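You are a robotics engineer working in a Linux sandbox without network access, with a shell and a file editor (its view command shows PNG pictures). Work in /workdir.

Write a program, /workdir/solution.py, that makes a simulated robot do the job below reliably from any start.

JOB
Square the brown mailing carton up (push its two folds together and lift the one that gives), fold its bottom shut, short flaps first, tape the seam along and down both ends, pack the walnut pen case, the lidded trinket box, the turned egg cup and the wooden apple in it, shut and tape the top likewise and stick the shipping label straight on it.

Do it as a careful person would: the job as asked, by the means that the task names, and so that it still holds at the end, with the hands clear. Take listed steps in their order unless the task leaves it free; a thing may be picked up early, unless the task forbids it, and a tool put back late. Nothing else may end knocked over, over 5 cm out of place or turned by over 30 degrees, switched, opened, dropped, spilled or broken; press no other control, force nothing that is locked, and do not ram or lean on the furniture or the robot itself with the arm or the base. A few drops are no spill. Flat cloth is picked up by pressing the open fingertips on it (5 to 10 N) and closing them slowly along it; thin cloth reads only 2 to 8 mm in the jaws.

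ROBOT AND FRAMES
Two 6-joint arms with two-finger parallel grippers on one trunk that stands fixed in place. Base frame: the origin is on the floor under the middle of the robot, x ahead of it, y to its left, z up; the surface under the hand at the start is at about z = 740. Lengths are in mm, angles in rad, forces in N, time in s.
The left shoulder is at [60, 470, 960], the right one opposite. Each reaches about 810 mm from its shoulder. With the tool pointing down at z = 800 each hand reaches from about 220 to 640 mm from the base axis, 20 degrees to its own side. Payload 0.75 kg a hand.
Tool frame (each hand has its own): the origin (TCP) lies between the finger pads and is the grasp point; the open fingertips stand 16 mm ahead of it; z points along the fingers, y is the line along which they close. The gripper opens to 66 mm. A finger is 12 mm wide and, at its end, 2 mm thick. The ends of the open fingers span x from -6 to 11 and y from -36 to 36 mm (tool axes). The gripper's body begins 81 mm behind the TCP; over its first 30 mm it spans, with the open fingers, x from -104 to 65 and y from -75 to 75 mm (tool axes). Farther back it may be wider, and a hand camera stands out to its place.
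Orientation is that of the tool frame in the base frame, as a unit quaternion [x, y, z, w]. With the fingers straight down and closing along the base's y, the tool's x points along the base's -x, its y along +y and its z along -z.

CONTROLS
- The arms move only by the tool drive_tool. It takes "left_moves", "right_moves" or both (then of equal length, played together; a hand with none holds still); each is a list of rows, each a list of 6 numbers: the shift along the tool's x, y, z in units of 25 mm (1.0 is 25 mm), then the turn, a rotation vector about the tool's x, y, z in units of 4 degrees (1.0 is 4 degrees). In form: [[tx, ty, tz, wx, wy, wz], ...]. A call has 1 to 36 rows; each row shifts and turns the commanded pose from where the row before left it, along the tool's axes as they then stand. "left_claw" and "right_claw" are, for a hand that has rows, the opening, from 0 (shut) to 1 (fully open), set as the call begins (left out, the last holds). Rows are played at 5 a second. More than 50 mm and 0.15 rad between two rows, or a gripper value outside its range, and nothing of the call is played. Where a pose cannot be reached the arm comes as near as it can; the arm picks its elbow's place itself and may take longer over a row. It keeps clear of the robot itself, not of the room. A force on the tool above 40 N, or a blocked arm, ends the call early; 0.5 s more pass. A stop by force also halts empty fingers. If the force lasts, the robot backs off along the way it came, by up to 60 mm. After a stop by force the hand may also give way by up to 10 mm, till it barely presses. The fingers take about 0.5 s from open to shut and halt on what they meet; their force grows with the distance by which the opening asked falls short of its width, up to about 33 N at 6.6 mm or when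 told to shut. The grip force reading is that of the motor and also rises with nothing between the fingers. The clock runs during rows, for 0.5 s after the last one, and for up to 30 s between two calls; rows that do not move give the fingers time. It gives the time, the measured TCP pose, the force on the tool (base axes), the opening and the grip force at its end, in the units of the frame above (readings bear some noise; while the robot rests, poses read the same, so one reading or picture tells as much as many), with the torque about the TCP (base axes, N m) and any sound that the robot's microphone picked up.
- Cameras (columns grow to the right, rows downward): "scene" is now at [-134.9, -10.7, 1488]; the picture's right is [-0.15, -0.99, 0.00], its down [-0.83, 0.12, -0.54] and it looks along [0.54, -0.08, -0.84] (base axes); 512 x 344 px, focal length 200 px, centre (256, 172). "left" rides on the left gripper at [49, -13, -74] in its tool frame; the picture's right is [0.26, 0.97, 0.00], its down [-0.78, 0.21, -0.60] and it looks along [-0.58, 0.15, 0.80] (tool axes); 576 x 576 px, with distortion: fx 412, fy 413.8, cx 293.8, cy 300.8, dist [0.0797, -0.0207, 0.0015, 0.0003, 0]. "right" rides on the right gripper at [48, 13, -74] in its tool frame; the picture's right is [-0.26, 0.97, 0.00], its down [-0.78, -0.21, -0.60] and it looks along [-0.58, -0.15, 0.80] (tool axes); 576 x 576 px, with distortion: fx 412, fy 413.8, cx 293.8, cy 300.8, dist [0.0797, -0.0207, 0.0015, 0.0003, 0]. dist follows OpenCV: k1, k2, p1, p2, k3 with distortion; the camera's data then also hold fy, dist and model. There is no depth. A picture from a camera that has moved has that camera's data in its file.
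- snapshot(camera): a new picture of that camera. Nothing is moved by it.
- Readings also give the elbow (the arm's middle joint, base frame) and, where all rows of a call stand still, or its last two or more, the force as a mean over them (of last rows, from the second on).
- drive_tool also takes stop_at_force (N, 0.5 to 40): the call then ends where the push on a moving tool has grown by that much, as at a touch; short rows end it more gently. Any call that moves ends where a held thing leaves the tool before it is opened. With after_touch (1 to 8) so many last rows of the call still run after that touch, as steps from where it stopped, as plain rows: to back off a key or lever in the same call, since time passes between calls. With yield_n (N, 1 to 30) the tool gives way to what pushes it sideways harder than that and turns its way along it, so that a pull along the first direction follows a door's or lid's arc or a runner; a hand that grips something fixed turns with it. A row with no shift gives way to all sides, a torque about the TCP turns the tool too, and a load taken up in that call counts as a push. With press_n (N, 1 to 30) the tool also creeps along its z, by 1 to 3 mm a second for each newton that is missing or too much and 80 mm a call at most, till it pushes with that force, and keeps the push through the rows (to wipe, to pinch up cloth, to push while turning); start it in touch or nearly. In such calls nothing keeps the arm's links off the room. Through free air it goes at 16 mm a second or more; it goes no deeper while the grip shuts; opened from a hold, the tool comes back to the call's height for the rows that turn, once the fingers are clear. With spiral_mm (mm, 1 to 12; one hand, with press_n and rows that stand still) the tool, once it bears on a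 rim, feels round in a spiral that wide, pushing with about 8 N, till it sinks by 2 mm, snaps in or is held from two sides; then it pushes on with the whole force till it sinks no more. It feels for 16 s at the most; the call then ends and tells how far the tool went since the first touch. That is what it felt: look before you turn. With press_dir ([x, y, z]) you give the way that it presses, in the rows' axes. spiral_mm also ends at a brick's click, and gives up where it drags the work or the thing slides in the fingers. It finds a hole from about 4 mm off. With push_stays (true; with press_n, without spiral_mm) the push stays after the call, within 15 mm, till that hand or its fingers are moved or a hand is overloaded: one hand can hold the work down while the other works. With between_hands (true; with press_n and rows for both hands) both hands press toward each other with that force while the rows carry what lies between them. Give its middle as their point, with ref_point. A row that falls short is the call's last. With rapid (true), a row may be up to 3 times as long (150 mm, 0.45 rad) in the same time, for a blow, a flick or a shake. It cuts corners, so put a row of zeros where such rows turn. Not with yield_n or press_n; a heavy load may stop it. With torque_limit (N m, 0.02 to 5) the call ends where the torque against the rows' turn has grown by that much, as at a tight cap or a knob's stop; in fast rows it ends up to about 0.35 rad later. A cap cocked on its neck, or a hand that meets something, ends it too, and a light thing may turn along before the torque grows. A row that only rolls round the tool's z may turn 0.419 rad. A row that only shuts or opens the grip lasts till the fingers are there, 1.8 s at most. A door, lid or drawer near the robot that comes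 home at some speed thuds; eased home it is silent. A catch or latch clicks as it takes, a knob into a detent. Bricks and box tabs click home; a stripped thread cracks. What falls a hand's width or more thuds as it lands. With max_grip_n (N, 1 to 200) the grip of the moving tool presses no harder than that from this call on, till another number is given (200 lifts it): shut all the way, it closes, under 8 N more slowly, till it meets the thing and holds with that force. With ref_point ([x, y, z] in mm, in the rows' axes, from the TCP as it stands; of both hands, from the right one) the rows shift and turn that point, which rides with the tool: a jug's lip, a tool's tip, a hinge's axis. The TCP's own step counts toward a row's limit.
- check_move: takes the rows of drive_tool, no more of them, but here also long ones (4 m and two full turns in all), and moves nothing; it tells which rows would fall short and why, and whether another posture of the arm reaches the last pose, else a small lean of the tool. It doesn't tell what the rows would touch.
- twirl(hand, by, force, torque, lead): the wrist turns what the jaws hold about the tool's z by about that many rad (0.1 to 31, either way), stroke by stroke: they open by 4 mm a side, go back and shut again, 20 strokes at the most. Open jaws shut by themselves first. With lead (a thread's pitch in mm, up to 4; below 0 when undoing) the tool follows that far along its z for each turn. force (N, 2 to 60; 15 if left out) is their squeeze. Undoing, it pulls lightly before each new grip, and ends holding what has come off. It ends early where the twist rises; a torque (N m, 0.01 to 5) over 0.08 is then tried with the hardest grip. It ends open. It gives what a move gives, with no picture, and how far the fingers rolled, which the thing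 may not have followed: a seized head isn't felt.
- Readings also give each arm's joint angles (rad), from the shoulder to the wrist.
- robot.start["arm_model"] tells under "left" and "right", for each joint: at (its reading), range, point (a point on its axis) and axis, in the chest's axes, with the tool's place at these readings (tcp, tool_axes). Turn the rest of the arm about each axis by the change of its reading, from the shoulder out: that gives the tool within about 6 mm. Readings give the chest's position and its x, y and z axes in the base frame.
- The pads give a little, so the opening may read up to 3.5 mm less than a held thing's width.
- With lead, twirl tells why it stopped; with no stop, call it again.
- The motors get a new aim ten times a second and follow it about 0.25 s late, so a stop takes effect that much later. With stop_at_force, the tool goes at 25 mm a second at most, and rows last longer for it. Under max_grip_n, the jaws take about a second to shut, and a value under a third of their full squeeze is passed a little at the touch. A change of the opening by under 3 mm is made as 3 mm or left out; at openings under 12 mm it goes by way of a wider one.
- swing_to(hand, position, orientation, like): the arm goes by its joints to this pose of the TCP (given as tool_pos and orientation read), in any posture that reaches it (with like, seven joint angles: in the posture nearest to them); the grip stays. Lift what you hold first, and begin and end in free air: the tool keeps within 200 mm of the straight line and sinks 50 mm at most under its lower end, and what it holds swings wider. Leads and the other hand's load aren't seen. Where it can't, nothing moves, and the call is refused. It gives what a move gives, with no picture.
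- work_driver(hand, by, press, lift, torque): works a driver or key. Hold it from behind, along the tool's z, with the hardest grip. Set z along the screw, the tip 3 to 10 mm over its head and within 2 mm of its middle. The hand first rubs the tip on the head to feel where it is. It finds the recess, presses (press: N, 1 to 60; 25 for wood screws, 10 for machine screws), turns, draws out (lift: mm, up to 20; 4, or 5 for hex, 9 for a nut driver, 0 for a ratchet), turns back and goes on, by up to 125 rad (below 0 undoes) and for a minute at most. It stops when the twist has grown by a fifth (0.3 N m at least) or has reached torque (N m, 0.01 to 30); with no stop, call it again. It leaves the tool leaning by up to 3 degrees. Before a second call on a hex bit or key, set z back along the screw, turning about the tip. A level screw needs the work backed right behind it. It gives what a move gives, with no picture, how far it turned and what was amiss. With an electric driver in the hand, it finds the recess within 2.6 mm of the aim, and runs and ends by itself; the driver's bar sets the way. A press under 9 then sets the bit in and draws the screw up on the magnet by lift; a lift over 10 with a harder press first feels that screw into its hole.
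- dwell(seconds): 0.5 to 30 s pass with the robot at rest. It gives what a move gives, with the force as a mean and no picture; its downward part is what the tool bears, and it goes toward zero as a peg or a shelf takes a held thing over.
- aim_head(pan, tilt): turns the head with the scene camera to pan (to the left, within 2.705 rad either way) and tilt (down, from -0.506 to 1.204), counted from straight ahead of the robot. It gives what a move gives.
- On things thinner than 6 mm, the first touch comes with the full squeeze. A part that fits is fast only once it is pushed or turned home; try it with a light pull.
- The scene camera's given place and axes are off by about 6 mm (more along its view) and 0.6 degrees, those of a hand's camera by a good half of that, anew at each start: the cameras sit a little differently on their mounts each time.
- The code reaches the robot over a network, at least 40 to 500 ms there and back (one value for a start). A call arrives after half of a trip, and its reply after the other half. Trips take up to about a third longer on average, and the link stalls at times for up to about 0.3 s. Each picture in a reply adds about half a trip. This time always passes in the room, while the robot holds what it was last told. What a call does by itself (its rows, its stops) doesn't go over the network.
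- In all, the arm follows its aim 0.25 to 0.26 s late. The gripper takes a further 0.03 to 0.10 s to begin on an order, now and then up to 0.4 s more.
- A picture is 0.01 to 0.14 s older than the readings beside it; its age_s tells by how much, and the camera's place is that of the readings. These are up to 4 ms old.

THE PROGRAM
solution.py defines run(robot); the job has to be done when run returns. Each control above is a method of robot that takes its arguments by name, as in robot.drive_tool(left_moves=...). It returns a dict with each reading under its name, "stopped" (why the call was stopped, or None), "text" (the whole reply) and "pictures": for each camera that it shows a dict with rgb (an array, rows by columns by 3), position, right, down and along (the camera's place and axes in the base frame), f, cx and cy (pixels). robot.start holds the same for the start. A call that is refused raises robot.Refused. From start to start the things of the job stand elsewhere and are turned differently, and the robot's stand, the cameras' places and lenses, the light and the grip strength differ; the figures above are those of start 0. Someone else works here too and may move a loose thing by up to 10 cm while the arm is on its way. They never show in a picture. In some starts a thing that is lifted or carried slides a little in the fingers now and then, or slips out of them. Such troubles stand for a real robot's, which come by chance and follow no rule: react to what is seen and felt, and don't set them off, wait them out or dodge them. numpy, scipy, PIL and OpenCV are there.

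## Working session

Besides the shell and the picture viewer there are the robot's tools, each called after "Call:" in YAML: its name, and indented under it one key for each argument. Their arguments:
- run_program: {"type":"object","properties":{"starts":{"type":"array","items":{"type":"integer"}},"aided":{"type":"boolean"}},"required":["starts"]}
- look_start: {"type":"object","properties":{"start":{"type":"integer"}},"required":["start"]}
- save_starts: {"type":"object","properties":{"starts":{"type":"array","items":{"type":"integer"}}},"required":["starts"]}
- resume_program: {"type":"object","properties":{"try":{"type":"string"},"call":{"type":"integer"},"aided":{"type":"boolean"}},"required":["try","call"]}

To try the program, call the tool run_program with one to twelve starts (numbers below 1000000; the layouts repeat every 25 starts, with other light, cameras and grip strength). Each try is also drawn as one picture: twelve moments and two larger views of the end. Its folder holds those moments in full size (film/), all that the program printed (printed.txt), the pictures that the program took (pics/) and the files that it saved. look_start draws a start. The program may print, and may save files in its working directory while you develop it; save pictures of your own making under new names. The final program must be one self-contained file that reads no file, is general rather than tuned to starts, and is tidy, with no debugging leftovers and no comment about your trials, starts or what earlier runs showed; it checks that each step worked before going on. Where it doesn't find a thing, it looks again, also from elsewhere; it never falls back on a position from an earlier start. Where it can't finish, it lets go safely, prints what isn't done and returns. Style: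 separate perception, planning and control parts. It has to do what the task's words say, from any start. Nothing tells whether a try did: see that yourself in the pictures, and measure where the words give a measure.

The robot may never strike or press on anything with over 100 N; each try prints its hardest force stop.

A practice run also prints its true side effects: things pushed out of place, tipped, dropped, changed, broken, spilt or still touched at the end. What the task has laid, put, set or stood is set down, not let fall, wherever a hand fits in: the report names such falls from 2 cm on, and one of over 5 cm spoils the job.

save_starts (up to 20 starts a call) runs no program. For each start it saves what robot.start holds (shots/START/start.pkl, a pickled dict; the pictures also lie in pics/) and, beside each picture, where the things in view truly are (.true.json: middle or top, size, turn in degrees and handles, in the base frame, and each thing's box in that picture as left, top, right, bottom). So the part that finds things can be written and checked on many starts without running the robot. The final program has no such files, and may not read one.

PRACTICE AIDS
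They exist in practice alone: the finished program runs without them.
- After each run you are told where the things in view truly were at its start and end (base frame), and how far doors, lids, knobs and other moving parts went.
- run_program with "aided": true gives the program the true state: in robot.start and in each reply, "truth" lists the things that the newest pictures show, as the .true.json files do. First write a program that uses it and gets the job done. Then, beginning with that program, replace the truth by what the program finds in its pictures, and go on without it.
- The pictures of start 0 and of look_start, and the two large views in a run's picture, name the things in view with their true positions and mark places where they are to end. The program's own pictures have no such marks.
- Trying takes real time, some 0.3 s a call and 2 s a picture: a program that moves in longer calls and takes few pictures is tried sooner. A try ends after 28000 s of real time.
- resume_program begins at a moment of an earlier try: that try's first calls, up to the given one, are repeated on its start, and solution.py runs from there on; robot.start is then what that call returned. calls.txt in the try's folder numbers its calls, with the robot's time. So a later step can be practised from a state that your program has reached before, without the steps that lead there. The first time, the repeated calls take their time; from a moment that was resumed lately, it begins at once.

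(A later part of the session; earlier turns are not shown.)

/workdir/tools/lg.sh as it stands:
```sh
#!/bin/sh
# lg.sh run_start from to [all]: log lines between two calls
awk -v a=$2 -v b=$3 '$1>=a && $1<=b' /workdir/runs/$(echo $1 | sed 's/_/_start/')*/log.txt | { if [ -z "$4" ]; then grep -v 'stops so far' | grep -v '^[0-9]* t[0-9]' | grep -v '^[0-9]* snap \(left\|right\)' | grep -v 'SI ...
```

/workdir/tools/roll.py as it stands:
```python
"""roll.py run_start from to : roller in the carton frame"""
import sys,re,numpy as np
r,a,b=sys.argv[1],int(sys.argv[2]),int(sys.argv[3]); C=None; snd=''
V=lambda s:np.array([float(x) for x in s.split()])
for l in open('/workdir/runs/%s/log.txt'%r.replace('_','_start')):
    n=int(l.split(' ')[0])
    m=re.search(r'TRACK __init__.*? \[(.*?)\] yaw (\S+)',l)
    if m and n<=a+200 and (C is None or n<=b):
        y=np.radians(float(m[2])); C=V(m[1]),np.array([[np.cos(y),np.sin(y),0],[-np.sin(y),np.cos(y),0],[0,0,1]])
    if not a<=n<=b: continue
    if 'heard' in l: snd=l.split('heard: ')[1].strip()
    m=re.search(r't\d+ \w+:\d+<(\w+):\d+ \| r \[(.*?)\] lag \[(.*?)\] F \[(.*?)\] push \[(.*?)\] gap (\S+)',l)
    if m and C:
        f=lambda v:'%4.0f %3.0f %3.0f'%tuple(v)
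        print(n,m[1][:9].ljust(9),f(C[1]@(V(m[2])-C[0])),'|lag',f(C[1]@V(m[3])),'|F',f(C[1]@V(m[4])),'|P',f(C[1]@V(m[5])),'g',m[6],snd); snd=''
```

```bash
cd /workdir && cat src/44_poses.py; sed -n 1,176p src/25_things.py
```

```text
# ======================================================================================
# Planning: where the tool stands against the things (angles in degrees)
# ======================================================================================

WORK = Pose([366, -75, TABLE], rz(-48 * DEG))                    # where both hands reach the carton's bottom
PACKING = Pose([388, -83, TABLE], WORK.R)                        # and its top
TIPPED = Pose([390, -130, TABLE], rz(-68 * DEG) @ rx(-SQUARE))   # where it lies while it is turned over
PARKED = {"left": np.array([0.11, -0.22, 1.5, 0.62, 1.78, -1.48]),       # out of the way, watching the carton
          "right": np.array([-0.4, -0.26, 1.53, 0.57, 2.0, -1.85])}
SIGNS = (1, -1)
SPREAD = np.array([-68, 0, -68, 0])                              # the flaps while the carton is packed
UPRIGHT = -9                                                     # the long ones before they are folded
UPRIGHT_GRIPS, ALL_GRIPS = (0, 8, 14, 20, 28), (0, 10, 20, 30, 40, 50)    # tilts of the tool

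# The places in the carton, from its floor's middle. The gripper only fits in near the middle,
# so the last two items stand on the pen case.
SLOTS = {"pen case": (0, -9, 0), "trinket box": (0, 43, 0), "egg cup": (36, -9, 26), "apple": (-34, -9, 26)}


def open_carton():
    """The carton as it stands to be packed."""
    return Carton(WORK).folded(90).over().placed(PACKING).resting()


def at_work(carton):
    """The carton as it should stand for the work on its upper end."""
    return carton.placed(PACKING if carton.flaps[1, 0] > 1 else WORK).resting()


def has_strayed(carton, distance, angle):
    return np.any(np.array(at_work(carton).pose.apart(carton.pose)) > [distance, angle * DEG])


def slot(carton, name):
    """An item's place in the carton, as a list of goals (cost, pose)."""
    return [(0, carton.pose @ Pose(np.add(SLOTS[name], FLOOR * Z)))]


def tip_at(point, R, x=3.8, y=0.0, z=FINGERTIP):
    """The tool pose with orientation R whose spot (x, y, z) lies at point."""
    return Pose(point - R @ [x, y, z], R)


def edge_at(point, R, depth, sign=-1):
    """As tip_at, for the fingers' edge that faces sign * x, depth behind the tips."""
    return tip_at(point, R, 3.8 + sign * (4.6 + 0.36 * depth), z=FINGERTIP - depth)


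def swung(place, by):
    """The flat carton's place once it has been turned by its right end."""
    return place.turned(by * Z, place(45 * X))


def stop_pose(place, lean, out=2, height=2):
    """The shut fingers on the table, as a stop for the left fold. They tilt away as the wall rises."""
    R = place.R @ ry(-np.interp(lean, [45, 76], [30, 44]) * DEG) @ axes(-Z, -Y)
    return tip_at(place([-LONG / 2 - 1 - out, -36, height]), R, y=-2)


def fold_pose(place, lean, tilt=None, rolled=0.0):
    """The open fingers' edges on the right fold, the tool tilted over the carton by tilt. Rolled (up
    to 1), only the near finger bears on it, and more steeply from above."""
    tilt = np.interp(lean, [10, 60, 78], [-10, -25, -30]) if tilt is None else tilt
    fold = [LONG / 2 + 1 + SHORT * np.cos(lean * DEG), 10 * rolled - 44, 4.3 + SHORT * np.sin(lean * DEG)]
    depth = np.interp(lean, [2, 60], [7, 12]) + 10 * rolled
    R = place.R @ ry(-tilt * DEG) @ axes(-Z, X) @ rz(48 * rolled * DEG)
    return tip_at(place(fold), R, -0.8 - 0.38 * depth, 34 + 10 * rolled, FINGERTIP - depth)


def overfold_pose(place, lean):
    """The same beyond square, so steeply that the carton folds rather than slides."""
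    return fold_pose(place, lean, np.interp(lean, [115, 142], [48, 40]), 1)


def tips_on_flap(carton, k, angle, spot, R, face=-1, y=0.0):
    """The fingertips on a flap's outer (face -1) or inner face, at spot (along, from the crease)."""
    flap = carton.flap(k, 0, angle * DEG)
    normal = face * flap.R[:, 1]
    room = CARD / 2 + 4.6 * abs(normal @ R[:, 0]) + (0 if y else 2 * abs(normal @ R[:, 1]))
    return tip_at(flap([spot[0], 0, spot[1]]) + room * normal, R, y=y)


def flap_stroke(carton, k, along, stages, toward, y=0.0):
    """Poses that fold a flap in by its outer face, from stages (angle, distance from the crease,
    lean of the tool). toward is the way of the tool's x in the crease's frame."""
    return [tips_on_flap(carton, k, angle, (along, distance),
                         carton.hinge(k).R @ rx(lean * DEG) @ axes(-Z, toward), y=y)
            for angle, distance, lean in stages]


def flap_spread(carton, k, angle, along):
    """The shut fingers that push a flap out: their edge on its free edge, later their tips on its face."""
    R = carton.hinge(k).R @ rx(np.interp(-angle, [0, 49, 75, 120], [20, 42, 42, 24]) * DEG) @ axes(-Z, Y)
    if angle < -62:
        return tips_on_flap(carton, k, angle, (along, 50), R, 1)
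    return edge_at(carton.flap(k, 0, angle * DEG)([along, CARD / 2, FLAP]), R, 21)


def flap_pinch(carton, k, angle, spot, side, sign):
    """The tips on both faces of a flap, coming from its free edge (side 0) or its +x end (90)."""
    z = ry(side * DEG) @ -Z
    return carton.flap(k, 0, angle * DEG) @ tip_at([spot[0], 0, spot[1]], axes(z, sign * np.cross(Y, z)))


def behind_corner(carton, k, way, tilt, sign, off=0):
    """The shut fingers' edge on the top of a wall, at the end where a push turns the carton that way (1 is to the left)."""
    along, top = (SHORT / 2 - 20, LID - CARD) if k % 2 else (LONG / 2 - 20, LID)
    return carton.wall(k) @ edge_at(np.array([way * along, -CARD - off, top]), rx(tilt * DEG) @ axes(-Z, sign * Y), 22, sign)


def carry_path(carton, goal, lifts):
    """The carton's poses on its way to goal, its lowest corner lifts above the table meanwhile."""
    corners = carton.placed(Pose()).boxes().reshape(-1, 3)
    between = [carton.pose.toward(goal.pose, share) for share in np.linspace(0, 1, len(lifts))]
    return ([carton.pose] + [pose.shifted(Z * (TABLE + lift - pose(corners)[:, 2].min()))
                             for pose, lift in zip(between, lifts)] + [goal.pose])


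def drawn_back(pose, stages, axis):
    """The pose drawn back and leant about its fingertips, for each of stages (distance, lean)."""
    return [pose.backed(back).turned(axis * lean * DEG, pose.backed(back)(FINGERTIP * Z)) for back, lean in stages]


GUN_GRIP = tip_at(np.array([-40, -17, 13]), axes(-Z, X))     # the tool in the gun's frame


def gun_lift(pose, pull, swerve):
    """The lying gun's poses as it is lifted. So that it doesn't twist in the fingers, it is first
    rolled up on edge on its nose, which meanwhile slides nearer by pull and swerves to the right."""
    nose, stages = Pose([150, -62, 0]), ((0, 0, 0), (8, 6, 0), (13, 30, 0.5), (18, 58, 1))
    raised = [pose @ Pose(np.array([-pull, -swerve, 2]) * share) @ nose
              @ Pose(R=rz(-share * swerve / 190) @ ry(pitch * DEG) @ rx(roll * DEG)) @ nose.inverse()
              for pitch, roll, share in stages]
    return raised + [raised[-1].shifted(55 * Z)]


def roller_pose(carton, x, z, rise):
    """The gun's pose with its roller at (x, 0, z) of the carton, its handle rise above the carton's -x."""
    R = carton.pose.R @ ry(rise * DEG) @ axes(-Y, X)
    return Pose(carton.pose([x, 0, z]) - R @ ROLLER, R)


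def near_wall_rise(lowest, z):
    """The handle's rise with the roller at z, such that the hand is no lower than at the tape's end."""
    return max(lowest - 0.37 * (z - 2), 12)


def label_grip(side, sign):
    """The tool in the label's frame: its tips on the end that hangs over the feeder, coming from that side."""
    return tip_at(np.array([-30 - abs(side) / 15, 0, 0]), rz(side * DEG) @ axes(X, sign * Y))


def label_pinch(pose, grip):
    """That grip on the label on its feeder, with the tool tilted up from the table."""
    return pose @ grip.turned(28 * DEG * Y, grip([3.8, 0, FINGERTIP])).shifted(FEEDER_TOP * Z)


def label_descent(pose, grip):
    """The tool's poses that bring the label's far end down first, then the rest, to pose."""
    length = 50 - grip([3.8, 0, FINGERTIP])[0]
    return [pose @ tip_at(np.array([50 - length * np.cos(a), 0, 2 + length * np.sin(a)]), ry(25 * DEG) @ grip.R)
            for a in np.linspace(40, 3 + 2.5 * (length - 80), 5) * DEG]


def label_presses(pose, places):
    """Options (cost, poses, detail) for the fingertips to come down on the label at these places along it."""
    return [(0, [pose @ tip_at(np.array([x, 0, z]), ry(15 * DEG) @ axes(-Z, sign * X))
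                 for x, z in [(places[0], 30), *itertools.product(places, [0])]], pose) for sign in SIGNS]


def alike(pose, symmetry):
    """The poses in which a thing stands just as in this one."""
    return [pose @ Pose(R=rz(a)) for a in np.arange(0, 2 * np.pi - 1e-6, symmetry or 15 * DEG)]


def grips(thing, tilts):
    """(cost, the tool's pose in the thing's frame) for the ways to hold an item, cheapest first."""
    options = [(0.12 * tilt + 0.12 * abs(along) + (sign < 0) * 0.1,
                tip_at(np.array([along, 0, thing.hold]), ry(sign * tilt * DEG) @ axes(-Z, X),
                       z=FINGERTIP - thing.depth))
               for tilt in tilts for sign in SIGNS[:1 + (tilt > 0)]
               for along in ((0, 25, -25) if thing.symmetry else (0,))]
    return sorted(options, key=lambda option: option[0])


# ======================================================================================
# Models of the things
# ======================================================================================

LONG, SHORT, HEIGHT, FLAP, CARD = 210.0, 140.0, 101.0, 71.0, 3.4
SQUARE = np.pi / 2


class Block:
    """A box-shaped solid: its middle's pose, its size and the radius of its upright edges."""

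    def __init__(self, pose, size, rounding=0.0):
        self.pose, self.size, self.rounding = pose, np.array(size, float), rounding

    @property
    def corners(self):
        return box_corners(self.pose, self.size)

    @property
    def skin(self):
        """Points all round its sides."""
        half = self.size / 2
        angles = np.linspace(0, 2 * np.pi, 13)[:-1]
        core = np.array([[x, y] for x in np.linspace(-1, 1, 7) for y in np.linspace(-1, 1, 7)
                         if max(abs(x), abs(y)) == 1]) * (half[:2] - self.rounding)
        ring = self.rounding * np.column_stack([np.cos(angles), np.sin(angles)])
        rim = np.unique(np.round((core[:, None] + ring).reshape(-1, 2)), axis=0)
        return self.pose([[x, y, z] for x, y in rim for z in (-half[2], 0, half[2])])

    def placed(self, pose):
        return Block(pose @ self.pose, self.size, self.rounding)


def block(low, high, rounding=0.0):
    low, high = np.array(low, float), np.array(high, float)
    return Block(Pose((low + high) / 2), high - low, rounding)


class Carton:
    """The carton. Its frame lies in the tube's middle, x along the long walls and z toward the
    end that is worked on. Walls 0 to 3 face -y, +x, +y and -x. lean is the short walls' angle
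    to x; flaps holds the inward angles of the four flaps at the +z end, then at the other."""

    def __init__(self, pose, lean=SQUARE, flaps=None):
        self.pose, self.lean = pose, lean
        self.flaps = np.zeros((2, 4)) if flaps is None else np.array(flaps, float)

    def placed(self, pose):
        return Carton(pose, self.lean, self.flaps)

    def wall(self, k):
        """The middle of a wall's inner face: x along the wall, y into the carton."""
        middle = (X * LONG / 2 if k % 2 else -rz(self.lean)[:, 0] * SHORT / 2) * (1 if k < 2 else -1)
        return self.pose @ Pose(middle, rz((self.lean if k % 2 else 0) + np.pi * (k // 2)))

    def hinge(self, k, end=0):
        """The middle of a flap's crease: x along it, y into the carton, z out of the tube."""
        return (self.wall(k) @ Pose(R=ry(np.pi * end))
                @ Pose([0, -CARD / 2, HEIGHT / 2 - 3.6 * (k % 2)]))

    def flap(self, k, end=0, angle=None):
        """As hinge, but with z along the flap."""
        return self.hinge(k, end) @ Pose(R=rx(-(self.flaps[end, k] if angle is None else angle)))

    def blocks(self, without=()):
        """The walls and flaps, without the given flaps of the end that is worked on."""
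        parts = []
        for k, width in enumerate((LONG, SHORT) * 2):
            tall = HEIGHT / 2 - 3.6 * (k % 2)
            wall = block([-width / 2 - 1, -CARD, -tall], [width / 2 + 1, 0, tall])
            sheet = block([2.5 - width / 2, -CARD / 2, 0], [width / 2 - 2.5, CARD / 2, FLAP + 0.3])
            parts.append(wall.placed(self.wall(k)))
            parts += [sheet.placed(self.flap(k, end)) for end in (0, 1) if end or k not in without]
        return parts

    def boxes(self, without=()):
        return np.array([part.corners for part in self.blocks(without)])

    def resting(self):
        """The carton moved up or down onto the table."""
        low = self.boxes(without=range(4))[..., 2].min()
        return self.placed(self.pose.shifted(Z * (TABLE - low)))

    def folded(self, degrees):
        """The carton with the flaps of the end that is worked on at these angles."""
        return Carton(self.pose, self.lean, [np.ones(4) * degrees * DEG, self.flaps[1]])

    @property
    def place(self):
        """Where a lying carton lies, as lying_carton takes it."""
        return on_table(*self.wall(0).p[:2], self.pose.yaw)

    def reversed(self):
        """The same carton, with x toward its other end."""
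        return Carton(self.pose @ Pose(R=rz(np.pi)), self.lean, self.flaps[:, [2, 3, 0, 1]])

    def over(self):
        """The same carton, with the other end as the one that is worked on."""
        return Carton(self.pose @ Pose(R=rx(np.pi)), np.pi - self.lean, self.flaps[::-1, [2, 1, 0, 3]])


def lying_carton(place, lean):
    """The carton on its front wall, with the bottom as the end that is worked on. place lies
    under that wall's middle, with x from the left fold to the right one and y to the top."""
    middle = [np.cos(lean) * SHORT / 2, 0, np.sin(lean) * SHORT / 2 + CARD]
    return Carton(place @ Pose(middle, rx(np.pi / 2)), lean)


FLAT_LEAN = 2 * DEG
FLAT_BOXES = lying_carton(Pose(), FLAT_LEAN).boxes()
FLAT_MIDDLE = np.array([SHORT / 2, 0, 5])
LID, FLOOR, END = HEIGHT / 2 + CARD / 2, 1.5 * CARD - HEIGHT / 2, LONG / 2 + CARD    # of the shut carton


def lathe(profile, x=0.0, y=0.0):
    """Points on a round solid, from (radius, height) pairs."""
    angles = np.arange(36) * np.pi / 18
    return np.array([[x + r * np.cos(a), y + r * np.sin(a), z] for r, z in profile for a in angles])


class Thing:
    """A loose thing, in a frame that lies on the table under its middle: the blocks that it
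    fills, and what it looks like as {colour: convex solids}. symmetry is the least turn that
    leaves it the same (0 if round). It is gripped along its y, where it is width wide, at
    height hold and depth behind the fingertips."""

    def __init__(self, blocks, looks, symmetry=0.0, width=0.0, hold=0.0, depth=0.0):
        self.blocks, self.looks, self.symmetry = blocks, looks, symmetry
        self.width, self.hold, self.depth = width, hold, depth
        self.skin = np.concatenate([part.skin for part in blocks])

    def blocks_at(self, pose):
        return [part.placed(pose) for part in self.blocks]


def round_item(width, height, colour, profiles, hold, depth):
    return Thing([block([-width / 2, -width / 2, 0], [width / 2, width / 2, height], width / 2)],
                 {colour: [lathe(profile) for profile in profiles]}, 0.0, width, hold, depth)


def blocks_of(things, without=()):
    """The blocks of things ({name: pose})."""
    return [part for name, pose in things.items() if name not in without for part in THINGS[name].blocks_at(pose)]


PEN_CASE = block([-72, -20, 0], [72, 20, 26])
LABEL, FEEDER_TOP = block([-50, -30, -0.2], [50, 30, 0]), 75.0
HANDLE = block([-153, -27, 15], [-24, -6, 43])
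ROLLER, ROLLER_RADIUS = np.array([141.5, -50.7, 29.0]), 12.0
ROLL, ROLL_RADIUS = np.array([36, 9.5, 29.0]), 54.0
THINGS = {
    "tape gun": Thing([block([-154, -28, 13], [-20, -5, 45]), block([-19, -46, 0], [91, 64, 56], 54),
                       block([60, -63, 0], [154, -20, 56])],
                      {"red": [HANDLE.corners, lathe([(37, 53)], 36, 9.5)],
                       "tape": [lathe([(54, 5), (54, 53)], 36, 9.5)]}, 2 * np.pi, 21),
    "label": Thing([block([-27, -61, 0], [94, 61, FEEDER_TOP]), LABEL.placed(Pose(Z * FEEDER_TOP))],
                   {"white": [LABEL.corners + Z * FEEDER_TOP]}, 2 * np.pi),
    "peeled label": Thing([block([-50, -32, -24], [54, 32, 10])], {"white": [LABEL.corners]}, 2 * np.pi),
    "trinket box": round_item(52, 43, "purple", [[(25, 0), (26, 27), (23, 34), (4, 43)]], 22, 9),
    "apple": round_item(54, 41, "orange", [[(13, 0), (23, 7), (27, 19), (24, 31), (15, 38)]], 19, 8),
    "pen case": Thing([PEN_CASE], {"walnut": [PEN_CASE.corners]}, np.pi, 40, 19, 8),
    "egg cup": round_item(44, 42, "pale", [[(19, 0), (19, 4), (8, 14)], [(8, 12), (18, 24), (22, 42)]], 39, 13)}
ITEMS = ("pen case", "trinket box", "egg cup", "apple")
LAID_OUT = ("tape gun", "label", "trinket box", "apple", "pen case", "egg cup")
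GUN = THINGS["tape gun"]

TABLE_TOP = block([-400, -1500, 600], [1500, 1500, TABLE])
STAND = [block([-400, -800, 770], [198, 800, 838]),      # what the robot keeps out of: its platform and shoulders
         *[block([60 - r, y - r, 826], [60 + r, y + r, top], 85) for y in (-470, 470) for r, top in ((115, 920), (85, 1000))]]
UNSEEN = block([0, -900, TABLE], [900, 900, 850])        # what things may fill till they are found


def backdrop(things):
    """The room behind the farthest of the things, where the board with the instructions leans."""
    front = max([600.0] + [part.corners[:, 0].max() for part in blocks_of(things)]) + 35
    return block([0, -900, 0], [400, 900, 330]).placed(Pose([front, 0, TABLE], ry(20 * DEG)))
```

```bash
cd /workdir && cat src/46_planner.py
```

```text
# ======================================================================================
# Planning: the hands' ways for each part of the job
# ======================================================================================


class Planner:
    """Chooses ways for the two arms among the given blocks. Raises Failed where there is none."""

    def __init__(self, left, right, blocks):
        self.left, self.right, self.blocks = left, right, list(blocks)

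    def way(self, what, arms, options, gap, parts=(), carried=(), enough=25.0):
        """The best of options (cost, poses, detail) for one of the arms, clear of parts too."""
        room, options = Room(self.blocks + list(parts)), list(options)
        ways = [best_way(arm, options, gap, room, carried, enough) for arm in arms]
        if not any(ways):
            raise Failed(f"there is no room or reach to {what}")
        return max(filter(None, ways), key=lambda way: min(way.room, enough) - way.cost)

    def viewing(self, arms, target, distance, directions, parts):
        """A pose, if there is one, from which a hand's camera sees target, in one of the directions from it."""
        ways = []
        for arm in arms:
            options = [(k, [looking(arm, target + distance * unit(direction), target, up, 22 * DEG)], None)
                       for k, direction in enumerate(directions) for up in (Z, X, -X, Y, -Y)
                       if abs(unit(direction) @ up) < 0.95]
            ways.append(best_way(arm, options, FULL_GAP, Room(self.blocks + parts), enough=40))
        return max(filter(None, ways), key=lambda way: min(way.room, 40) - way.cost, default=None)

    # ---- the carton

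    def sliding(self, start, goal, lean=FLAT_LEAN):
        """The open fingertips that press the carton flat and take it from start to goal: on its middle, or to
        turn it, on its end."""
        x, across = (75 + SHORT * np.cos(lean), X) if start.apart(goal)[1] > DEG else (SHORT / 2, Y)
        spots = [tip_at(np.array([x, 0, 11]), axes(-Z, sign * across)) for sign in SIGNS]
        options = [(0, [(start @ spot).backed(55 + SHORT * np.sin(lean)), start @ spot, goal @ spot], None) for spot in spots]
        return self.way("slide the carton", [self.right, self.left], options, FULL_GAP)

    def squaring(self, place, lean=2):
        """The ways of the hand that stops the left fold and of the one that lifts the right, from lean
        on. They cost the more, the longer the lever is on which the soft first joint has to push."""
        stop = [stop_pose(place, lean, 18, 70), stop_pose(place, lean), stop_pose(place, 90), stop_pose(place, 90).backed(170)]
        first = fold_pose(place, lean).shifted(8 * place.R[:, 0])
        lift = ([first.shifted(70 * Z), first] + [fold_pose(place, each) for each in (25, 50, 78) if each > lean]
                + [fold_pose(place, 78, 5), fold_pose(place, 90, 35)] + [overfold_pose(place, each) for each in (90, 115, 145)])
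        ways = []
        for what, arm, poses, gap in (("stop the left fold", self.left, stop, 0),
                                      ("lift the right fold", self.right, lift, FULL_GAP)):
            lever = abs((poses[1].p - arm.shoulder) @ place.R[:, 1])
            ways.append(self.way(what, [arm], [(0.4 * max(lever - 375, 0), poses, None)], gap))
        return ways

    def standing_up(self, carton):
        """A pinch of the lying carton's upper wall that stands it at the place of work."""
        goal = at_work(carton)
        path, options = carry_path(carton, goal, [45, 45, 45, 42, 38, 32, 26, 20, 16]), []
        for sign in SIGNS:
            grip = carton.placed(Pose()).hinge(2) @ Pose([0, 0, -3], axes(-Z, sign * X))
            poses = (drawn_back(carton.pose @ grip, ((105, 36), (50, 27), (25, 16)), -carton.pose.R[:, 0])
                     + [pose @ grip for pose in path]
                     + drawn_back(goal.pose @ grip, ((50, 10), (105, 25)), goal.pose.R[:, 0]))
            options.append((0, poses, goal))
        return self.way("stand the carton up", [self.right], options, 56)

    def tipping(self, carton):
        """The two hands' ways that clasp the carton's ends and lay it on its side. Their detail is
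        the outward direction of the wall at each pose."""
        path, ways = carry_path(carton, carton.placed(TIPPED).resting(), [22] * 9), []
        for arm, end in ((self.left, -1), (self.right, 1)):
            options = []
            for roll, first, last in itertools.product(range(0, 360, 30), *[(0, -14, 14)] * 2):
                tilts = np.interp(np.arange(len(path)), [1, len(path) - 2], [first, last]) * DEG
                toward = rx(roll * DEG) @ Y
                poses = [pose @ tip_at(np.array([end * END, -24, 26]),
                                       axes(np.sin(tilt) * toward - end * np.cos(tilt) * X, toward),
                                       x=3.8 + 4.6 * np.clip(tilt / 0.1, -1, 1))
                         for pose, tilt in zip(path, tilts)]
                options.append((0.1 * abs(first - last), [poses[0].backed(25)] + poses + [poses[-1].backed(25)],
                                [end * pose.R[:, 0] for pose in path]))
            ways.append(self.way("tip the carton over", [arm], options, 36))
        return ways

    def spreading(self, carton):
        """The ways that push both long flaps out from inside, opposite each other, as far as there is room."""
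        room, pairs = Room(self.blocks), []
        last = {k: next((angle + 4 for angle in range(-104, -121, -4) if room.clearance(
            dots(carton.flap(k, 0, angle * DEG)([[x, 0, FLAP] for x in range(-102, 103, 12)]))) < 5), -120) for k in (0, 2)}
        for along in (55, 65, 45, 35):
            ways = []
            for arm, k, sign in ((self.left, 2, 1), (self.right, 0, -1)):
                poses = [flap_spread(carton, k, angle, sign * along)
                         for angle in np.linspace(carton.flaps[0, k] / DEG + 14, last[k], 10)]
                ways.append(best_way(arm, [(0.4 * abs(along - 55), [poses[0].shifted(45 * Z)] + poses, None)], 0,
                                     Room(self.blocks + carton.blocks(without=[k]))))
            pairs += [ways] * all(ways)
        if not pairs:
            raise Failed("there is no room or reach to spread the flaps")
        return max(pairs, key=lambda ways: min(min(way.room, 20) - way.cost for way in ways))

    def raising(self, carton):
        """The pinches that bend the long flaps so far that they then stand upright, and draw the carton to its place."""
        ways = []
        for arm, k in ((self.left, 2), (self.right, 0)):
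            options, now = [], carton.flaps[0, k] / DEG
            for sign, side in itertools.product(SIGNS, (30, 15, 45)):
                stages = [(carton, angle) for angle in np.linspace(now, UPRIGHT + (UPRIGHT - now) / 3, 9)]
                poses = [flap_pinch(each, k, angle, (50, FLAP - 24), side, sign) for each, angle in stages + [(at_work(carton), UPRIGHT)]]
                options.append((0.3 * abs(side - 30), [poses[0].backed(50)] + poses, None))
            ways.append(self.way("raise the flaps", [arm], options, 26, carton.blocks(without=[k])))
        return ways

    def folding_short(self, carton):
        """The strokes that fold both short flaps: the left with shut fingers, the right with one
        of its open ones, so that it ends as a wedge between the flaps. They are offset so as to
        push the tube square."""
        angles, parts = (-25, -10, 10, 30, 50, 70, 92), carton.blocks(without=[1, 3])
        shut, spread, offset = [], [], np.clip(1.2 * (90 - carton.lean / DEG), -6, 6)
        for sign, most in itertools.product(SIGNS, (80, 70, 60)):
            stages = zip(angles, (51, 51, 51, 51, 48, 45, 42), np.minimum((80, 80, 75, 58, 46, 42, 42), most))
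            shut.append((0.5 * (80 - most), flap_stroke(carton, 3, offset + 22, stages, sign * X), None))
            stages = zip(angles, (51, 51, 51, 51, 56, 61, 63), np.minimum((80, 80, 72, 55, 36, 16, 0), most))
            spread.append((0.5 * (80 - most), flap_stroke(carton, 1, offset - 22, stages, sign * X, sign * 34), None))
        parts = [part for part in parts if part.size[0] > SHORT + 10]
        return (self.way("fold the near short flap", [self.left], shut, 0, parts),
                self.way("fold the far short flap", [self.right], spread, FULL_GAP, parts))

    def pinching_long(self, carton):
        """The left hand's pinch on the end of its long flap, which folds that over the short ones."""
        options = []
        for side, sign in itertools.product((90, 80, 70, 60, 40, 30), SIGNS):
            spot = ry(side * DEG) @ [0, 0, -26] + [LONG / 2 - 2.5, 0, FLAP - 14 * (side / 90) ** 2]
            poses = [flap_pinch(carton, 2, angle, spot[::2], side, sign)
                     for angle in [*np.linspace(carton.flaps[0, 2] / DEG, 62, 9), 40]]
            options.append((0.15 * abs(90 - side), [poses[0].backed(45)] + poses + [poses[-1].backed(45)], None))
        return self.way("pinch the long flap", [self.left], options, 24)

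    def pushing_long(self, carton, along, gap):
        """The right hand's stroke that folds the other long flap, at that place along it. Its detail is the flap's angles."""
        angles, options = np.linspace(min(carton.flaps[0, 0] / DEG, 30) - 16, 92, 9), []
        for most, sign in itertools.product((36, 28, 20), SIGNS):
            stages = zip(angles, np.linspace(56, 52, 9), np.clip(85 - angles, 6, most))
            options.append((0.8 * (36 - most), flap_stroke(carton, 0, along, stages, sign * Y), angles))
        return self.way("fold the long flap", [self.right], options, gap)

    def holding_shut(self, carton):
        """The left hand's stroke that presses its long flap down with one finger, and ends with the other
        finger across the seam."""
        options = [(0.3 * (45 - most), [
            tips_on_flap(carton, 2, angle, (72, 53), carton.pose.R @ rx(-min(90 - angle, most) * DEG) @ ry(-15 * DEG) @ axes(-Z, -X), y=18)
            for angle in range(0, 91, 15)], None) for most in (45, 35, 25)]
        return self.way("hold the flaps down", [self.left], options, 34)

    def holding_aside(self, carton):
        """The left hand's way down on its long flap, out of the gun's path."""
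        pose = tip_at(carton.pose([-60, 58, LID]), carton.pose.R @ rx(-35 * DEG) @ axes(-Z, -Y), x=-0.8)
        return self.way("hold the carton", [self.left], [(0, [pose.shifted(25 * Z), pose], None)], 40)

    def turning(self, carton):
        """The two hands' ways that turn the shut carton toward its place by opposite corners, as far as they
        reach. Their detail is the carton as it then stands."""
        room, home, plans = Room(self.blocks), at_work(carton).pose, []
        middle = max((home.p - back * X for back in (0, 8, 16, 24)), key=lambda p: min(room.clearance(dots([p])), 138))
        turn_left = wrap(home.yaw - carton.pose.yaw)
        ways_round = [turn_left] + [turn_left - np.copysign(2 * np.pi, turn_left)] * int(abs(turn_left) > 160 * DEG)
        for whole, most, first in itertools.product(ways_round, (95, 70, 45, 25), range(4)):
            by, ways = np.clip(whole, -most * DEG, most * DEG), []
            track = [carton.placed(carton.pose.toward(Pose(middle, rz(by) @ carton.pose.R), share)) for share in np.linspace(0, 1, 8)]
            stages = [(track[0], 10), *[(each, 0) for each in track[1:]], (track[-1], 10)]
            for arm, k in ((self.left, first), (self.right, (first + 2) % 4)):
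                options = []
                for tilt, sign in itertools.product((0, 15, -15), SIGNS):
                    poses = [behind_corner(each, k, np.sign(by), tilt, sign, off) for each, off in stages]
                    options.append((0.1 * abs(tilt), [poses[0].shifted(45 * Z)] + poses + [poses[-1].shifted(45 * Z)], track[-1]))
                ways.append(best_way(arm, options, 0, room, enough=15))
                if not ways[-1]:
                    break
            if all(ways) and min(map(ball_gap, ways[0].balls, ways[1].balls)) > 15:
                plans.append((min(way.merit for way in ways) + 0.3 * abs(by) / DEG, ways))
        if not plans:
            raise Failed("there is no room or reach to turn the carton")
        return max(plans, key=lambda plan: plan[0])[1]

    # ---- tape and label

    def taking_gun(self, pose, grip=GUN_GRIP):
        """The way that lifts the gun. Its detail is the gun's pose once the fingers have shut, which turns
        it a little where the wrist can't roll to suit it. A gun that droops is righted by the table."""
        options, low = [], tip_at(grip(FINGERTIP * Z), GUN_GRIP.R, 0) if grip.R[0, 2] > 0.12 else grip
        for swerve, pull, twist in itertools.product((0, 30, 60, 90), (0, 30, 60), (0, 4, -4, 8, -8, 12, -12)):
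            held = pose.turned(Z * twist * DEG, pose(grip.p))
            lift = zip(gun_lift(held, pull, swerve), (0, 0, 0.4, 1, 1))
            poses = [(held @ low).backed(110)] + [each @ low.toward(grip, share) for each, share in lift]
            options.append((0.1 * (pull + swerve) + abs(twist), poses, held))
        return self.way("take the tape gun", [self.right], options, 50, enough=15)

    def taping(self, carton, grip=GUN_GRIP):
        """The gun's way over the carton. Its detail is the handle's rise on the far wall and on the near
        one, and the grip to reckon with: a twist of the gun may be left as it is, wholly or in part.
        The more squarely the handle points at a wall, the harder the fingers can press the roller on."""
        out, options = END + ROLLER_RADIUS, []
        for far, near, share in itertools.product((160, 148, 138), (12, 18, 24, 29, 33, 37), (0, 0.3, 0.6)):
            R = grip.toward(GUN_GRIP, share).R
            reckoned = Pose(ROLLER - R @ grip.inverse()(ROLLER), R)
            stages = [(out + 15, 8, 110), (out, 2, far), (out, 25, far), (out, 50, 120), (90, 76, 92), (85, 64, 68), (-26, 64, 68),
                      (-90, 64, 58), (-out, 43, near_wall_rise(near, 43)), (-out, 2, near), (-out, 2, 62), (-out - 50, 14, 62)]
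            if roller_pose(carton, *stages[1])(ROLL)[2] > TABLE + ROLL_RADIUS:
                cost = 1.2 * (near - 12) + 0.5 * (160 - far) + 2 * reckoned.apart(grip)[1] / DEG + share
                options.append((cost, [roller_pose(carton, *stage) @ reckoned for stage in stages], (far, near, reckoned)))
        return self.way("tape the seam", [self.right], sorted(options, key=lambda option: option[0]), GUN.width,
                        carried=GUN.blocks_at(grip.inverse()), enough=12)

    def peeling(self, pose, carton):
        """The way that takes the label off its feeder so that it can be stuck on. Its detail is the grip."""
        plans = []
        for arm, sign, side in itertools.product((self.left, self.right), SIGNS, range(-75, 76, 15)):
            grip = label_grip(side, sign)
            pinch = label_pinch(pose, grip)
            takes = [(0.2 * (70 - back) + 0.15 * abs(side), [pinch.backed(back), pinch, pinch.shifted(pose.R @ [-8, 0, 20]),
                                                             pinch.shifted(100 * Z).backed(back - 20)], grip) for back in (70, 40)]
            take = best_way(arm, takes, 30, Room(self.blocks + carton.blocks()), enough=15)
            for merit, lay, _ in self.stickings(arm, grip, carton)[:1] if take else ():
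                plans.append((merit + take.merit - 2 * np.abs(take.start - lay.start).max(), take))
        if not plans:
            raise Failed("there is no room or reach to move the label")
        return max(plans, key=lambda plan: plan[0])[1]

    def stickings(self, arm, grip, carton):
        """(merit, the way that brings the label down, that of the other hand, which presses its far
        end), best first. The ways' detail is the label's pose on the carton."""
        plans = []
        for heading, flap in itertools.product((0, np.pi), SIGNS):
            goal = carton.pose @ Pose([0, 33 * flap, LID], rz(heading))
            descent = label_descent(goal, grip)
            lay = best_way(arm, [(0, [descent[0].shifted(25 * Z)] + descent + [descent[-1].backed(90)], goal)],
                           8, Room(self.blocks))
            press = lay and best_way(self.left if arm is self.right else self.right,
                                     label_presses(goal, [38]), 30, Room(self.blocks))
            if press and ball_gap(lay.balls[-2], press.balls[1]) > 5:
                plans.append((lay.merit + press.merit + flap, lay, press))
        return sorted(plans, key=lambda plan: -plan[0])

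    def smoothing(self, pose):
        """The way that presses the label, which lies at pose, down from end to end."""
        return self.way("press the label down", [self.left, self.right], label_presses(pose, [38, 12, -14, -40]), 30)

    # ---- the items

    def takes(self, thing, pose, room, tilts):
        """(the tool's pose on the item, way) for the ways to take it, cheapest first. A way's detail
        is the item's pose."""
        for (cost, grip), arm in itertools.product(grips(thing, tilts), (self.right, self.left)):
            options = ((cost, [(each @ grip).backed(105), each @ grip, (each @ grip).shifted(45 * Z)], each)
                       for each in alike(pose, thing.symmetry) if arm.may_reach(pose.p))
            take = best_way(arm, options, min(thing.width + 18, FULL_GAP), room, enough=12)
            if take:
                yield grip, take

    def putting(self, arm, thing, grip, goals, parts, rise=20):
        """The way that sets an item, held by grip, at the best of goals (cost, pose), or None."""
        options = ((cost, [(each @ grip).shifted(35 * Z).backed(rise), (each @ grip).shifted(35 * Z),
                           each @ grip, (each @ grip).backed(rise + 45)], each)
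                   for cost, goal in goals if arm.may_reach(goal.p) for each in alike(goal, thing.symmetry))
        return best_way(arm, options, thing.width + 8, Room(self.blocks + parts), enough=12)

    def moving(self, thing, pose, goals, parts, tilts, rise=20):
        """The ways that take an item at pose and set it at the best of goals (cost, pose), or None."""
        best, top = None, -np.inf
        for grip, take in self.takes(thing, pose, Room(self.blocks + parts), tilts) if goals else ():
            if 24 - take.cost - goals[0][0] <= top:
                break
            put = self.putting(take.arm, thing, grip, goals, parts, rise)
            if put and put.start[4] * take.start[4] > 0:
                score = min(take.room, 12) + min(put.room, 12) - take.cost - put.cost
                if score > top:
                    best, top = (take, put), score
        return best

    def raking(self, thing, pose, parts):
        """A list with the way, if there is one, of shut fingers that hook behind one end of a long item
        and swing it nearer. Its detail holds the item's poses on the way."""

        def remote(pose):    # how far the wrist has to go to grip it
            return min(np.linalg.norm(pose(170 * end * X) - self.right.shoulder) for end in SIGNS)

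        room, options = Room(self.blocks + parts), []
        for each, end, angle in itertools.product(alike(pose, np.pi), SIGNS, (55, 40, 25)):
            track = [each.turned(-end * a * DEG * Z, each(-60 * end * X)) for a in np.linspace(0, angle, 5)]
            gain = remote(each) - remote(track[-1])
            if gain > angle and room.clearance(dots(np.concatenate([on(thing.skin) for on in track[1:]]))) > 4:
                for tilt, skew, sign in itertools.product((15, 25, 35, 45, 52), (0, 25, -25), SIGNS):
                    hook = edge_at(np.array([52 * end, 20, 26]), rz(skew * DEG) @ rx(tilt * DEG) @ axes(-Z, sign * Y), 16, -sign)
                    behind = hook.shifted(8 * Y)
                    poses = [(each @ behind).shifted(55 * Z), each @ behind, *[on @ hook for on in track[1:]],
                             (track[-1] @ behind).shifted(55 * Z)]
                    options.append((0.5 * tilt + 0.1 * abs(skew) - 0.1 * gain, poses, track))
        return list(filter(None, [best_way(self.right, options, 0, room, enough=15)]))

    def packs_from(self, name, pose, rakes=1):
        """Whether an item at pose can be packed once the carton stands open, or at least be moved by the right hand."""
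        thing, carton = THINGS[name], open_carton().folded(1.2 * SPREAD)
        parts = carton.blocks()
        return (any(take.arm is self.right and take.room > 8
                    for _, take in self.takes(thing, pose, Room(self.blocks + parts), ALL_GRIPS))
                or bool(self.moving(thing, pose, slot(carton, name), parts, UPRIGHT_GRIPS, 100))
                or any(way.room > 8 and self.packs_from(name, way.detail[-1], 0)
                       for way in (self.raking(thing, pose, parts) if thing.symmetry and rakes else ())))


# ======================================================================================
# Planning: the use of the table
# ======================================================================================


def later_ways(planner):
    """The ways and the carton's blocks for all that is done to it once it stands."""
    open_down, open_up = Carton(WORK).resting(), open_carton()
    tipped = open_down.folded(90).placed(TIPPED).resting()
    ways = [*planner.tipping(open_down.folded(90)), planner.standing_up(tipped.over()),
            *planner.spreading(open_up), *planner.raising(open_up.folded(SPREAD)),
            *planner.folding_short(open_up), planner.pinching_long(open_up), planner.taping(open_up)]
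    under_flaps = block([-END - 15, -SHORT - 15, 0], [END + 15, SHORT + 15, HEIGHT]).placed(PACKING)
    return ways, open_down.blocks() + tipped.blocks() + [under_flaps]


def early_ways(planner, places):
    """The same for sliding the flat carton through places, squaring it at the last and standing it up."""
    place = places[-1]
    slid = place @ Pose([-30, 0, 0])
    ways = [*planner.squaring(place), planner.standing_up(lying_carton(slid, SQUARE))]
    cartons = [lying_carton(each, lean * DEG) for each, lean in ((place, 45), (place, 90), (slid, 115), (slid, 145))]
    for start, goal in zip(places, places[1:]):
        ways.append(planner.sliding(start, goal))
        cartons += [lying_carton(start.toward(goal, share), FLAT_LEAN) for share in (0.35, 0.7, 1)]
    return ways, [part for carton in cartons for part in carton.blocks()]


def slidings(start):
    """(cost, places) for the ways to shift and turn the flat carton, cheapest first."""
    plans, askew = [], [wrap(yaw * DEG - start.yaw) for yaw in (-87, -80)]
    for by in {0.0} | {np.clip(by, -most * DEG, most * DEG) for by in askew for most in (10, 20, 40) if abs(by) > 6 * DEG}:
        turning = (6 + 0.1 * abs(by) / DEG) * bool(by)
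        plans.append((turning, [start] + [swung(start, by)] * bool(by)))
        for x, y in itertools.product(range(366, 427, 12), range(-215, -105, 15)):
            place = on_table(x, y, start.yaw + by)
            cost = turning + 6 + 0.03 * (start.apart(place)[0] + np.hypot(x - 400, y + 165))
            plans += [(cost, [start, *between, place]) for between in ([[swung(start, by)], [swung(place, -by)]] if by else [[]])]
    return sorted(plans, key=lambda plan: plan[0])


def swept_room(ways, blocks):
    """The room that ways and blocks take up as low down as things stand."""
    balls = np.concatenate([each for way in ways for each in way.balls])
    return Room(blocks, balls[balls[:, 2] - balls[:, 3] < TABLE + 90])


def distance_to(room, name, pose):
    return room.clearance(dots(pose(THINGS[name].skin)))


def intrudes(room, name, pose, margin=12.0):
    return distance_to(room, name, pose) < margin


def plan_workplace(left, right, fixtures, table, things, start):
    """Where the flat carton, now at start, is best squared up: the places that it is to be slid to,
    the room that is needed for the job then, and the things that stand in it."""
    bare = Planner(left, right, fixtures + blocks_of(things, ITEMS))
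    stuck = ["label"] + [name for name in ITEMS
                         if not any(bare.takes(THINGS[name], things[name], Room(bare.blocks), ALL_GRIPS))]
    best, least = None, np.inf
    for fixed, extra in ((stuck + ["tape gun"], 0), (stuck, 30)):
        planner = Planner(left, right, fixtures + blocks_of({name: things[name] for name in fixed}))
        later = None
        for cost, places in slidings(start):
            if extra + cost >= least:
                break
            try:
                ways, blocks = early_ways(planner, places)
                later = later or later_ways(planner)
            except Failed:
                continue
            gap = min(distance_to(Room(blocks), name, things[name]) for name in fixed)
            if gap > 0:
                room = swept_room(ways + later[0], blocks + later[1])
                loose = [name for name in things if name not in fixed and intrudes(room, name, things[name])]
                cost += (extra + 3 * len(loose) + 2 * max(0, 15 - min(way.room for way in ways[:2]))
                         + 3 * max(0, 7 - gap) + sum(way.cost for way in ways))
                rooms = [room, Room(planner.blocks + lying_carton(start, FLAT_LEAN).blocks())]
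                if cost < least and ("tape gun" not in loose or free_spots("tape gun", things["tape gun"], table, rooms, 1)):
                    best, least = (places[1:], room, loose), cost
    if best is None:
        raise Failed("there is no place to square the carton up")
    return best


def free_spots(name, pose, table, rooms, count):
    """(cost, pose) for the best places on the table, clear of rooms, where a thing that is now at
    pose could stand. Cheap are those that the right arm, which packs, reaches with ease."""
    thing, shoulder, spots = THINGS[name], Arm("right").shoulder, []
    for x, y in itertools.product(range(240, 660, 20), range(-800, 400, 15)):
        outward = np.array([x, y]) - shoulder[:2]
        cost = np.clip(0.08 * (np.linalg.norm(outward) - 520), 0, 12) + 0.006 * np.hypot(x - pose.p[0], y - pose.p[1])
        yaws = {"pen case": np.arctan2(*outward[::-1]) + np.array([0, 0.5, -0.5, SQUARE]),
                "tape gun": pose.yaw + np.array([0, 0.2, -0.2, -0.4] if outward[1] < 150 else [])}
        spots += [(cost + k, on_table(x, y, yaw)) for k, yaw in enumerate(yaws.get(name, [pose.yaw]))]
    rim = cv2.convexHull(np.float32(thing.skin[thing.skin[:, 2] < 1, :2]))[:, 0]
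    free = ((cost, spot) for cost, spot in sorted(spots, key=lambda each: each[0])
            if all(cv2.pointPolygonTest(table, tuple(spot([*xy, 0])[:2]), True) > 8 for xy in 0.72 * rim)
            and not any(intrudes(room, name, spot, 18) for room in rooms))
    return list(itertools.islice(free, count))
```

```bash
cd /workdir && W=170 tools/lg.sh 077_47 190 300 | cut -c1-170 | grep -v '^ *$' | head -60; python3 tools/roll.py 077_40 803 822
```

```text
193 WAY take the tape gun room 12 cost 3 right
193 MOVING None 0.1s
193 MOVING None 0.0s
193 WAY take the tape gun room 12 cost 3 right
193 MOVING None 0.0s
193 WAY take the tape gun room 12 cost 3 right
193 MOVING None 0.0s
193 MOVING None 0.0s
193 MOVING None 0.0s
193 MOVING None 0.0s
193 MOVING None 0.0s
193 MOVING None 0.0s
193 MOVING None 0.1s
193 MOVING None 0.1s
193 MOVING None 0.1s
193 MOVING None 0.1s
193 MOVING None 0.1s
193 MOVING None 0.1s
193 MOVING [('right', 13, ([ 284.7, -551.5]), 0), ('right', 12, ([ 280., -560.]), 0)] 0.0s
196 SIGHT trinket box right True [ 281.8 -556.6] 60 err [-2.2 -0.3] 0.0 age 0 0.0s
196 WAY take the tape gun room 12 cost 3 right
196 MOVING None 0.0s
196 MOVING None 0.0s
196 MOVING None 0.0s
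196 MOVING None 0.0s
196 MOVING None 0.0s
196 MOVING None 0.0s
196 MOVING None 0.1s
196 MOVING None 0.1s
196 MOVING None 0.1s
196 MOVING None 0.1s
196 MOVING None 0.1s
196 MOVING None 0.1s
196 MOVING [('right', 14, ([ 281.8, -556.6]), 0), ('right', 12, ([ 280., -560.]), 0)] 0.0s
201 SIGHT trinket box right True [ 282.3 -556.5] 60 err [-1.7 -0.2] 0.0 age 0 0.0s
214 WAY take the tape gun room 12 cost 3 right
214 MOVING None 0.1s
214 MOVING None 0.0s
214 WAY take the tape gun room 12 cost 3 right
214 MOVING None 0.0s
214 PRINT Trouble with the step 'make room': there is no way to put the pen case aside.
214 at attempt:3079 > make_room:3029 > clear:2409
214 PRINT failed at call 214
221 snap scene 
223 TRACK track_lean:2481<make_room:3024 [ 382.7 -226.5 745.9] yaw -89.2 lean 2.0 [0. 0. 0. 0.] err [-0.4 -0.2 -0.3] spread 0.0 yaw -0.2 0.3s
224 snap scene 
224 WORKPLACE ([(([ 374.5, -157.2]), -80), (([ 390., -200.]), -80)], ['pen case']) 19.5s
224 WAY take the tape gun room 12 cost 3 right
224 WAY take the tape gun room 12 cost 3 right
224 WAY take the tape gun room 12 cost 3 right
224 WAY take the tape gun room 12 cost 3 right
224 MOVING None 0.1s
224 MOVING None 0.0s
224 WAY take the tape gun room 12 cost 3 right
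224 MOVING None 0.0s
224 WAY take the tape gun room 12 cost 3 right
224 MOVING None 0.0s
224 MOVING None 0.0s
224 MOVING None 0.0s
224 MOVING None 0.0s
803 __init__   251   9 101 |lag   -0   0   0 |F   -1   1  -3 |P    0   0   0 g 21.8 
808 up_far_wa  146   3   8 |lag  -16  -3   0 |F    1  -3  -1 |P    0   0   0 g 22.1 rip
809 up_far_wa  155  12  30 |lag  -31 -12 -20 |F    9   1  13 |P   -3  -1  -0 g 22.4 rip
810 up_far_wa  152   8  25 |lag  -32  -8 -12 |F   16   5   9 |P   -9  -5  -5 g 22.3 
811 up_far_wa  155   9  20 |lag  -34  -9  -8 |F   11   2  22 |P   -4  -9  -7 g 22.0 
812 up_far_wa  160   6  17 |lag  -24  -6 -16 |F    8   1  22 |P   -6 -12  -9 g 21.7 rip
813 up_far_wa  161   4  15 |lag  -24  -4  -7 |F   10   1  14 |P   -6 -12 -12 g 21.7 
814 up_far_wa  160  -1  14 |lag  -23   1   5 |F   11   6  10 |P   -6 -12 -12 g 21.7 rip
815 up_far_wa  158  -6  14 |lag  -22   6  16 |F   10   3   4 |P   -6 -12 -11 g 21.7 
816 over_far_  149 -10  10 |lag  -12   9  28 |F    9   3  -4 |P   -5 -10  -7 g 22.1 rip
817 over_far_  138  -7  22 |lag   -2   7  18 |F    6   3  -8 |P   -6  -7  -0 g 23.1 
818 over_far_  131   0  69 |lag    6  -0  -4 |F    3   3  -6 |P   -1  -5   4 g 23.2 
819 over_far_  143  -3  72 |lag   -3   3   6 |F    3   3  -7 |P   -0  -5   0 g 22.4 
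820 over_far_  123  -1  82 |lag   -4   1   3 |F    2   5  -6 |P   -0  -4   2 g 22.0 
821 over_far_  114  -1  77 |lag  -11   1   2 |F    3   4  -7 |P   -1  -3   3 g 21.9 
822 over_far_  111  -1  73 |lag   -6   1   1 |F    4   5  -6 |P   -2  -3   3 g 21.9 
```

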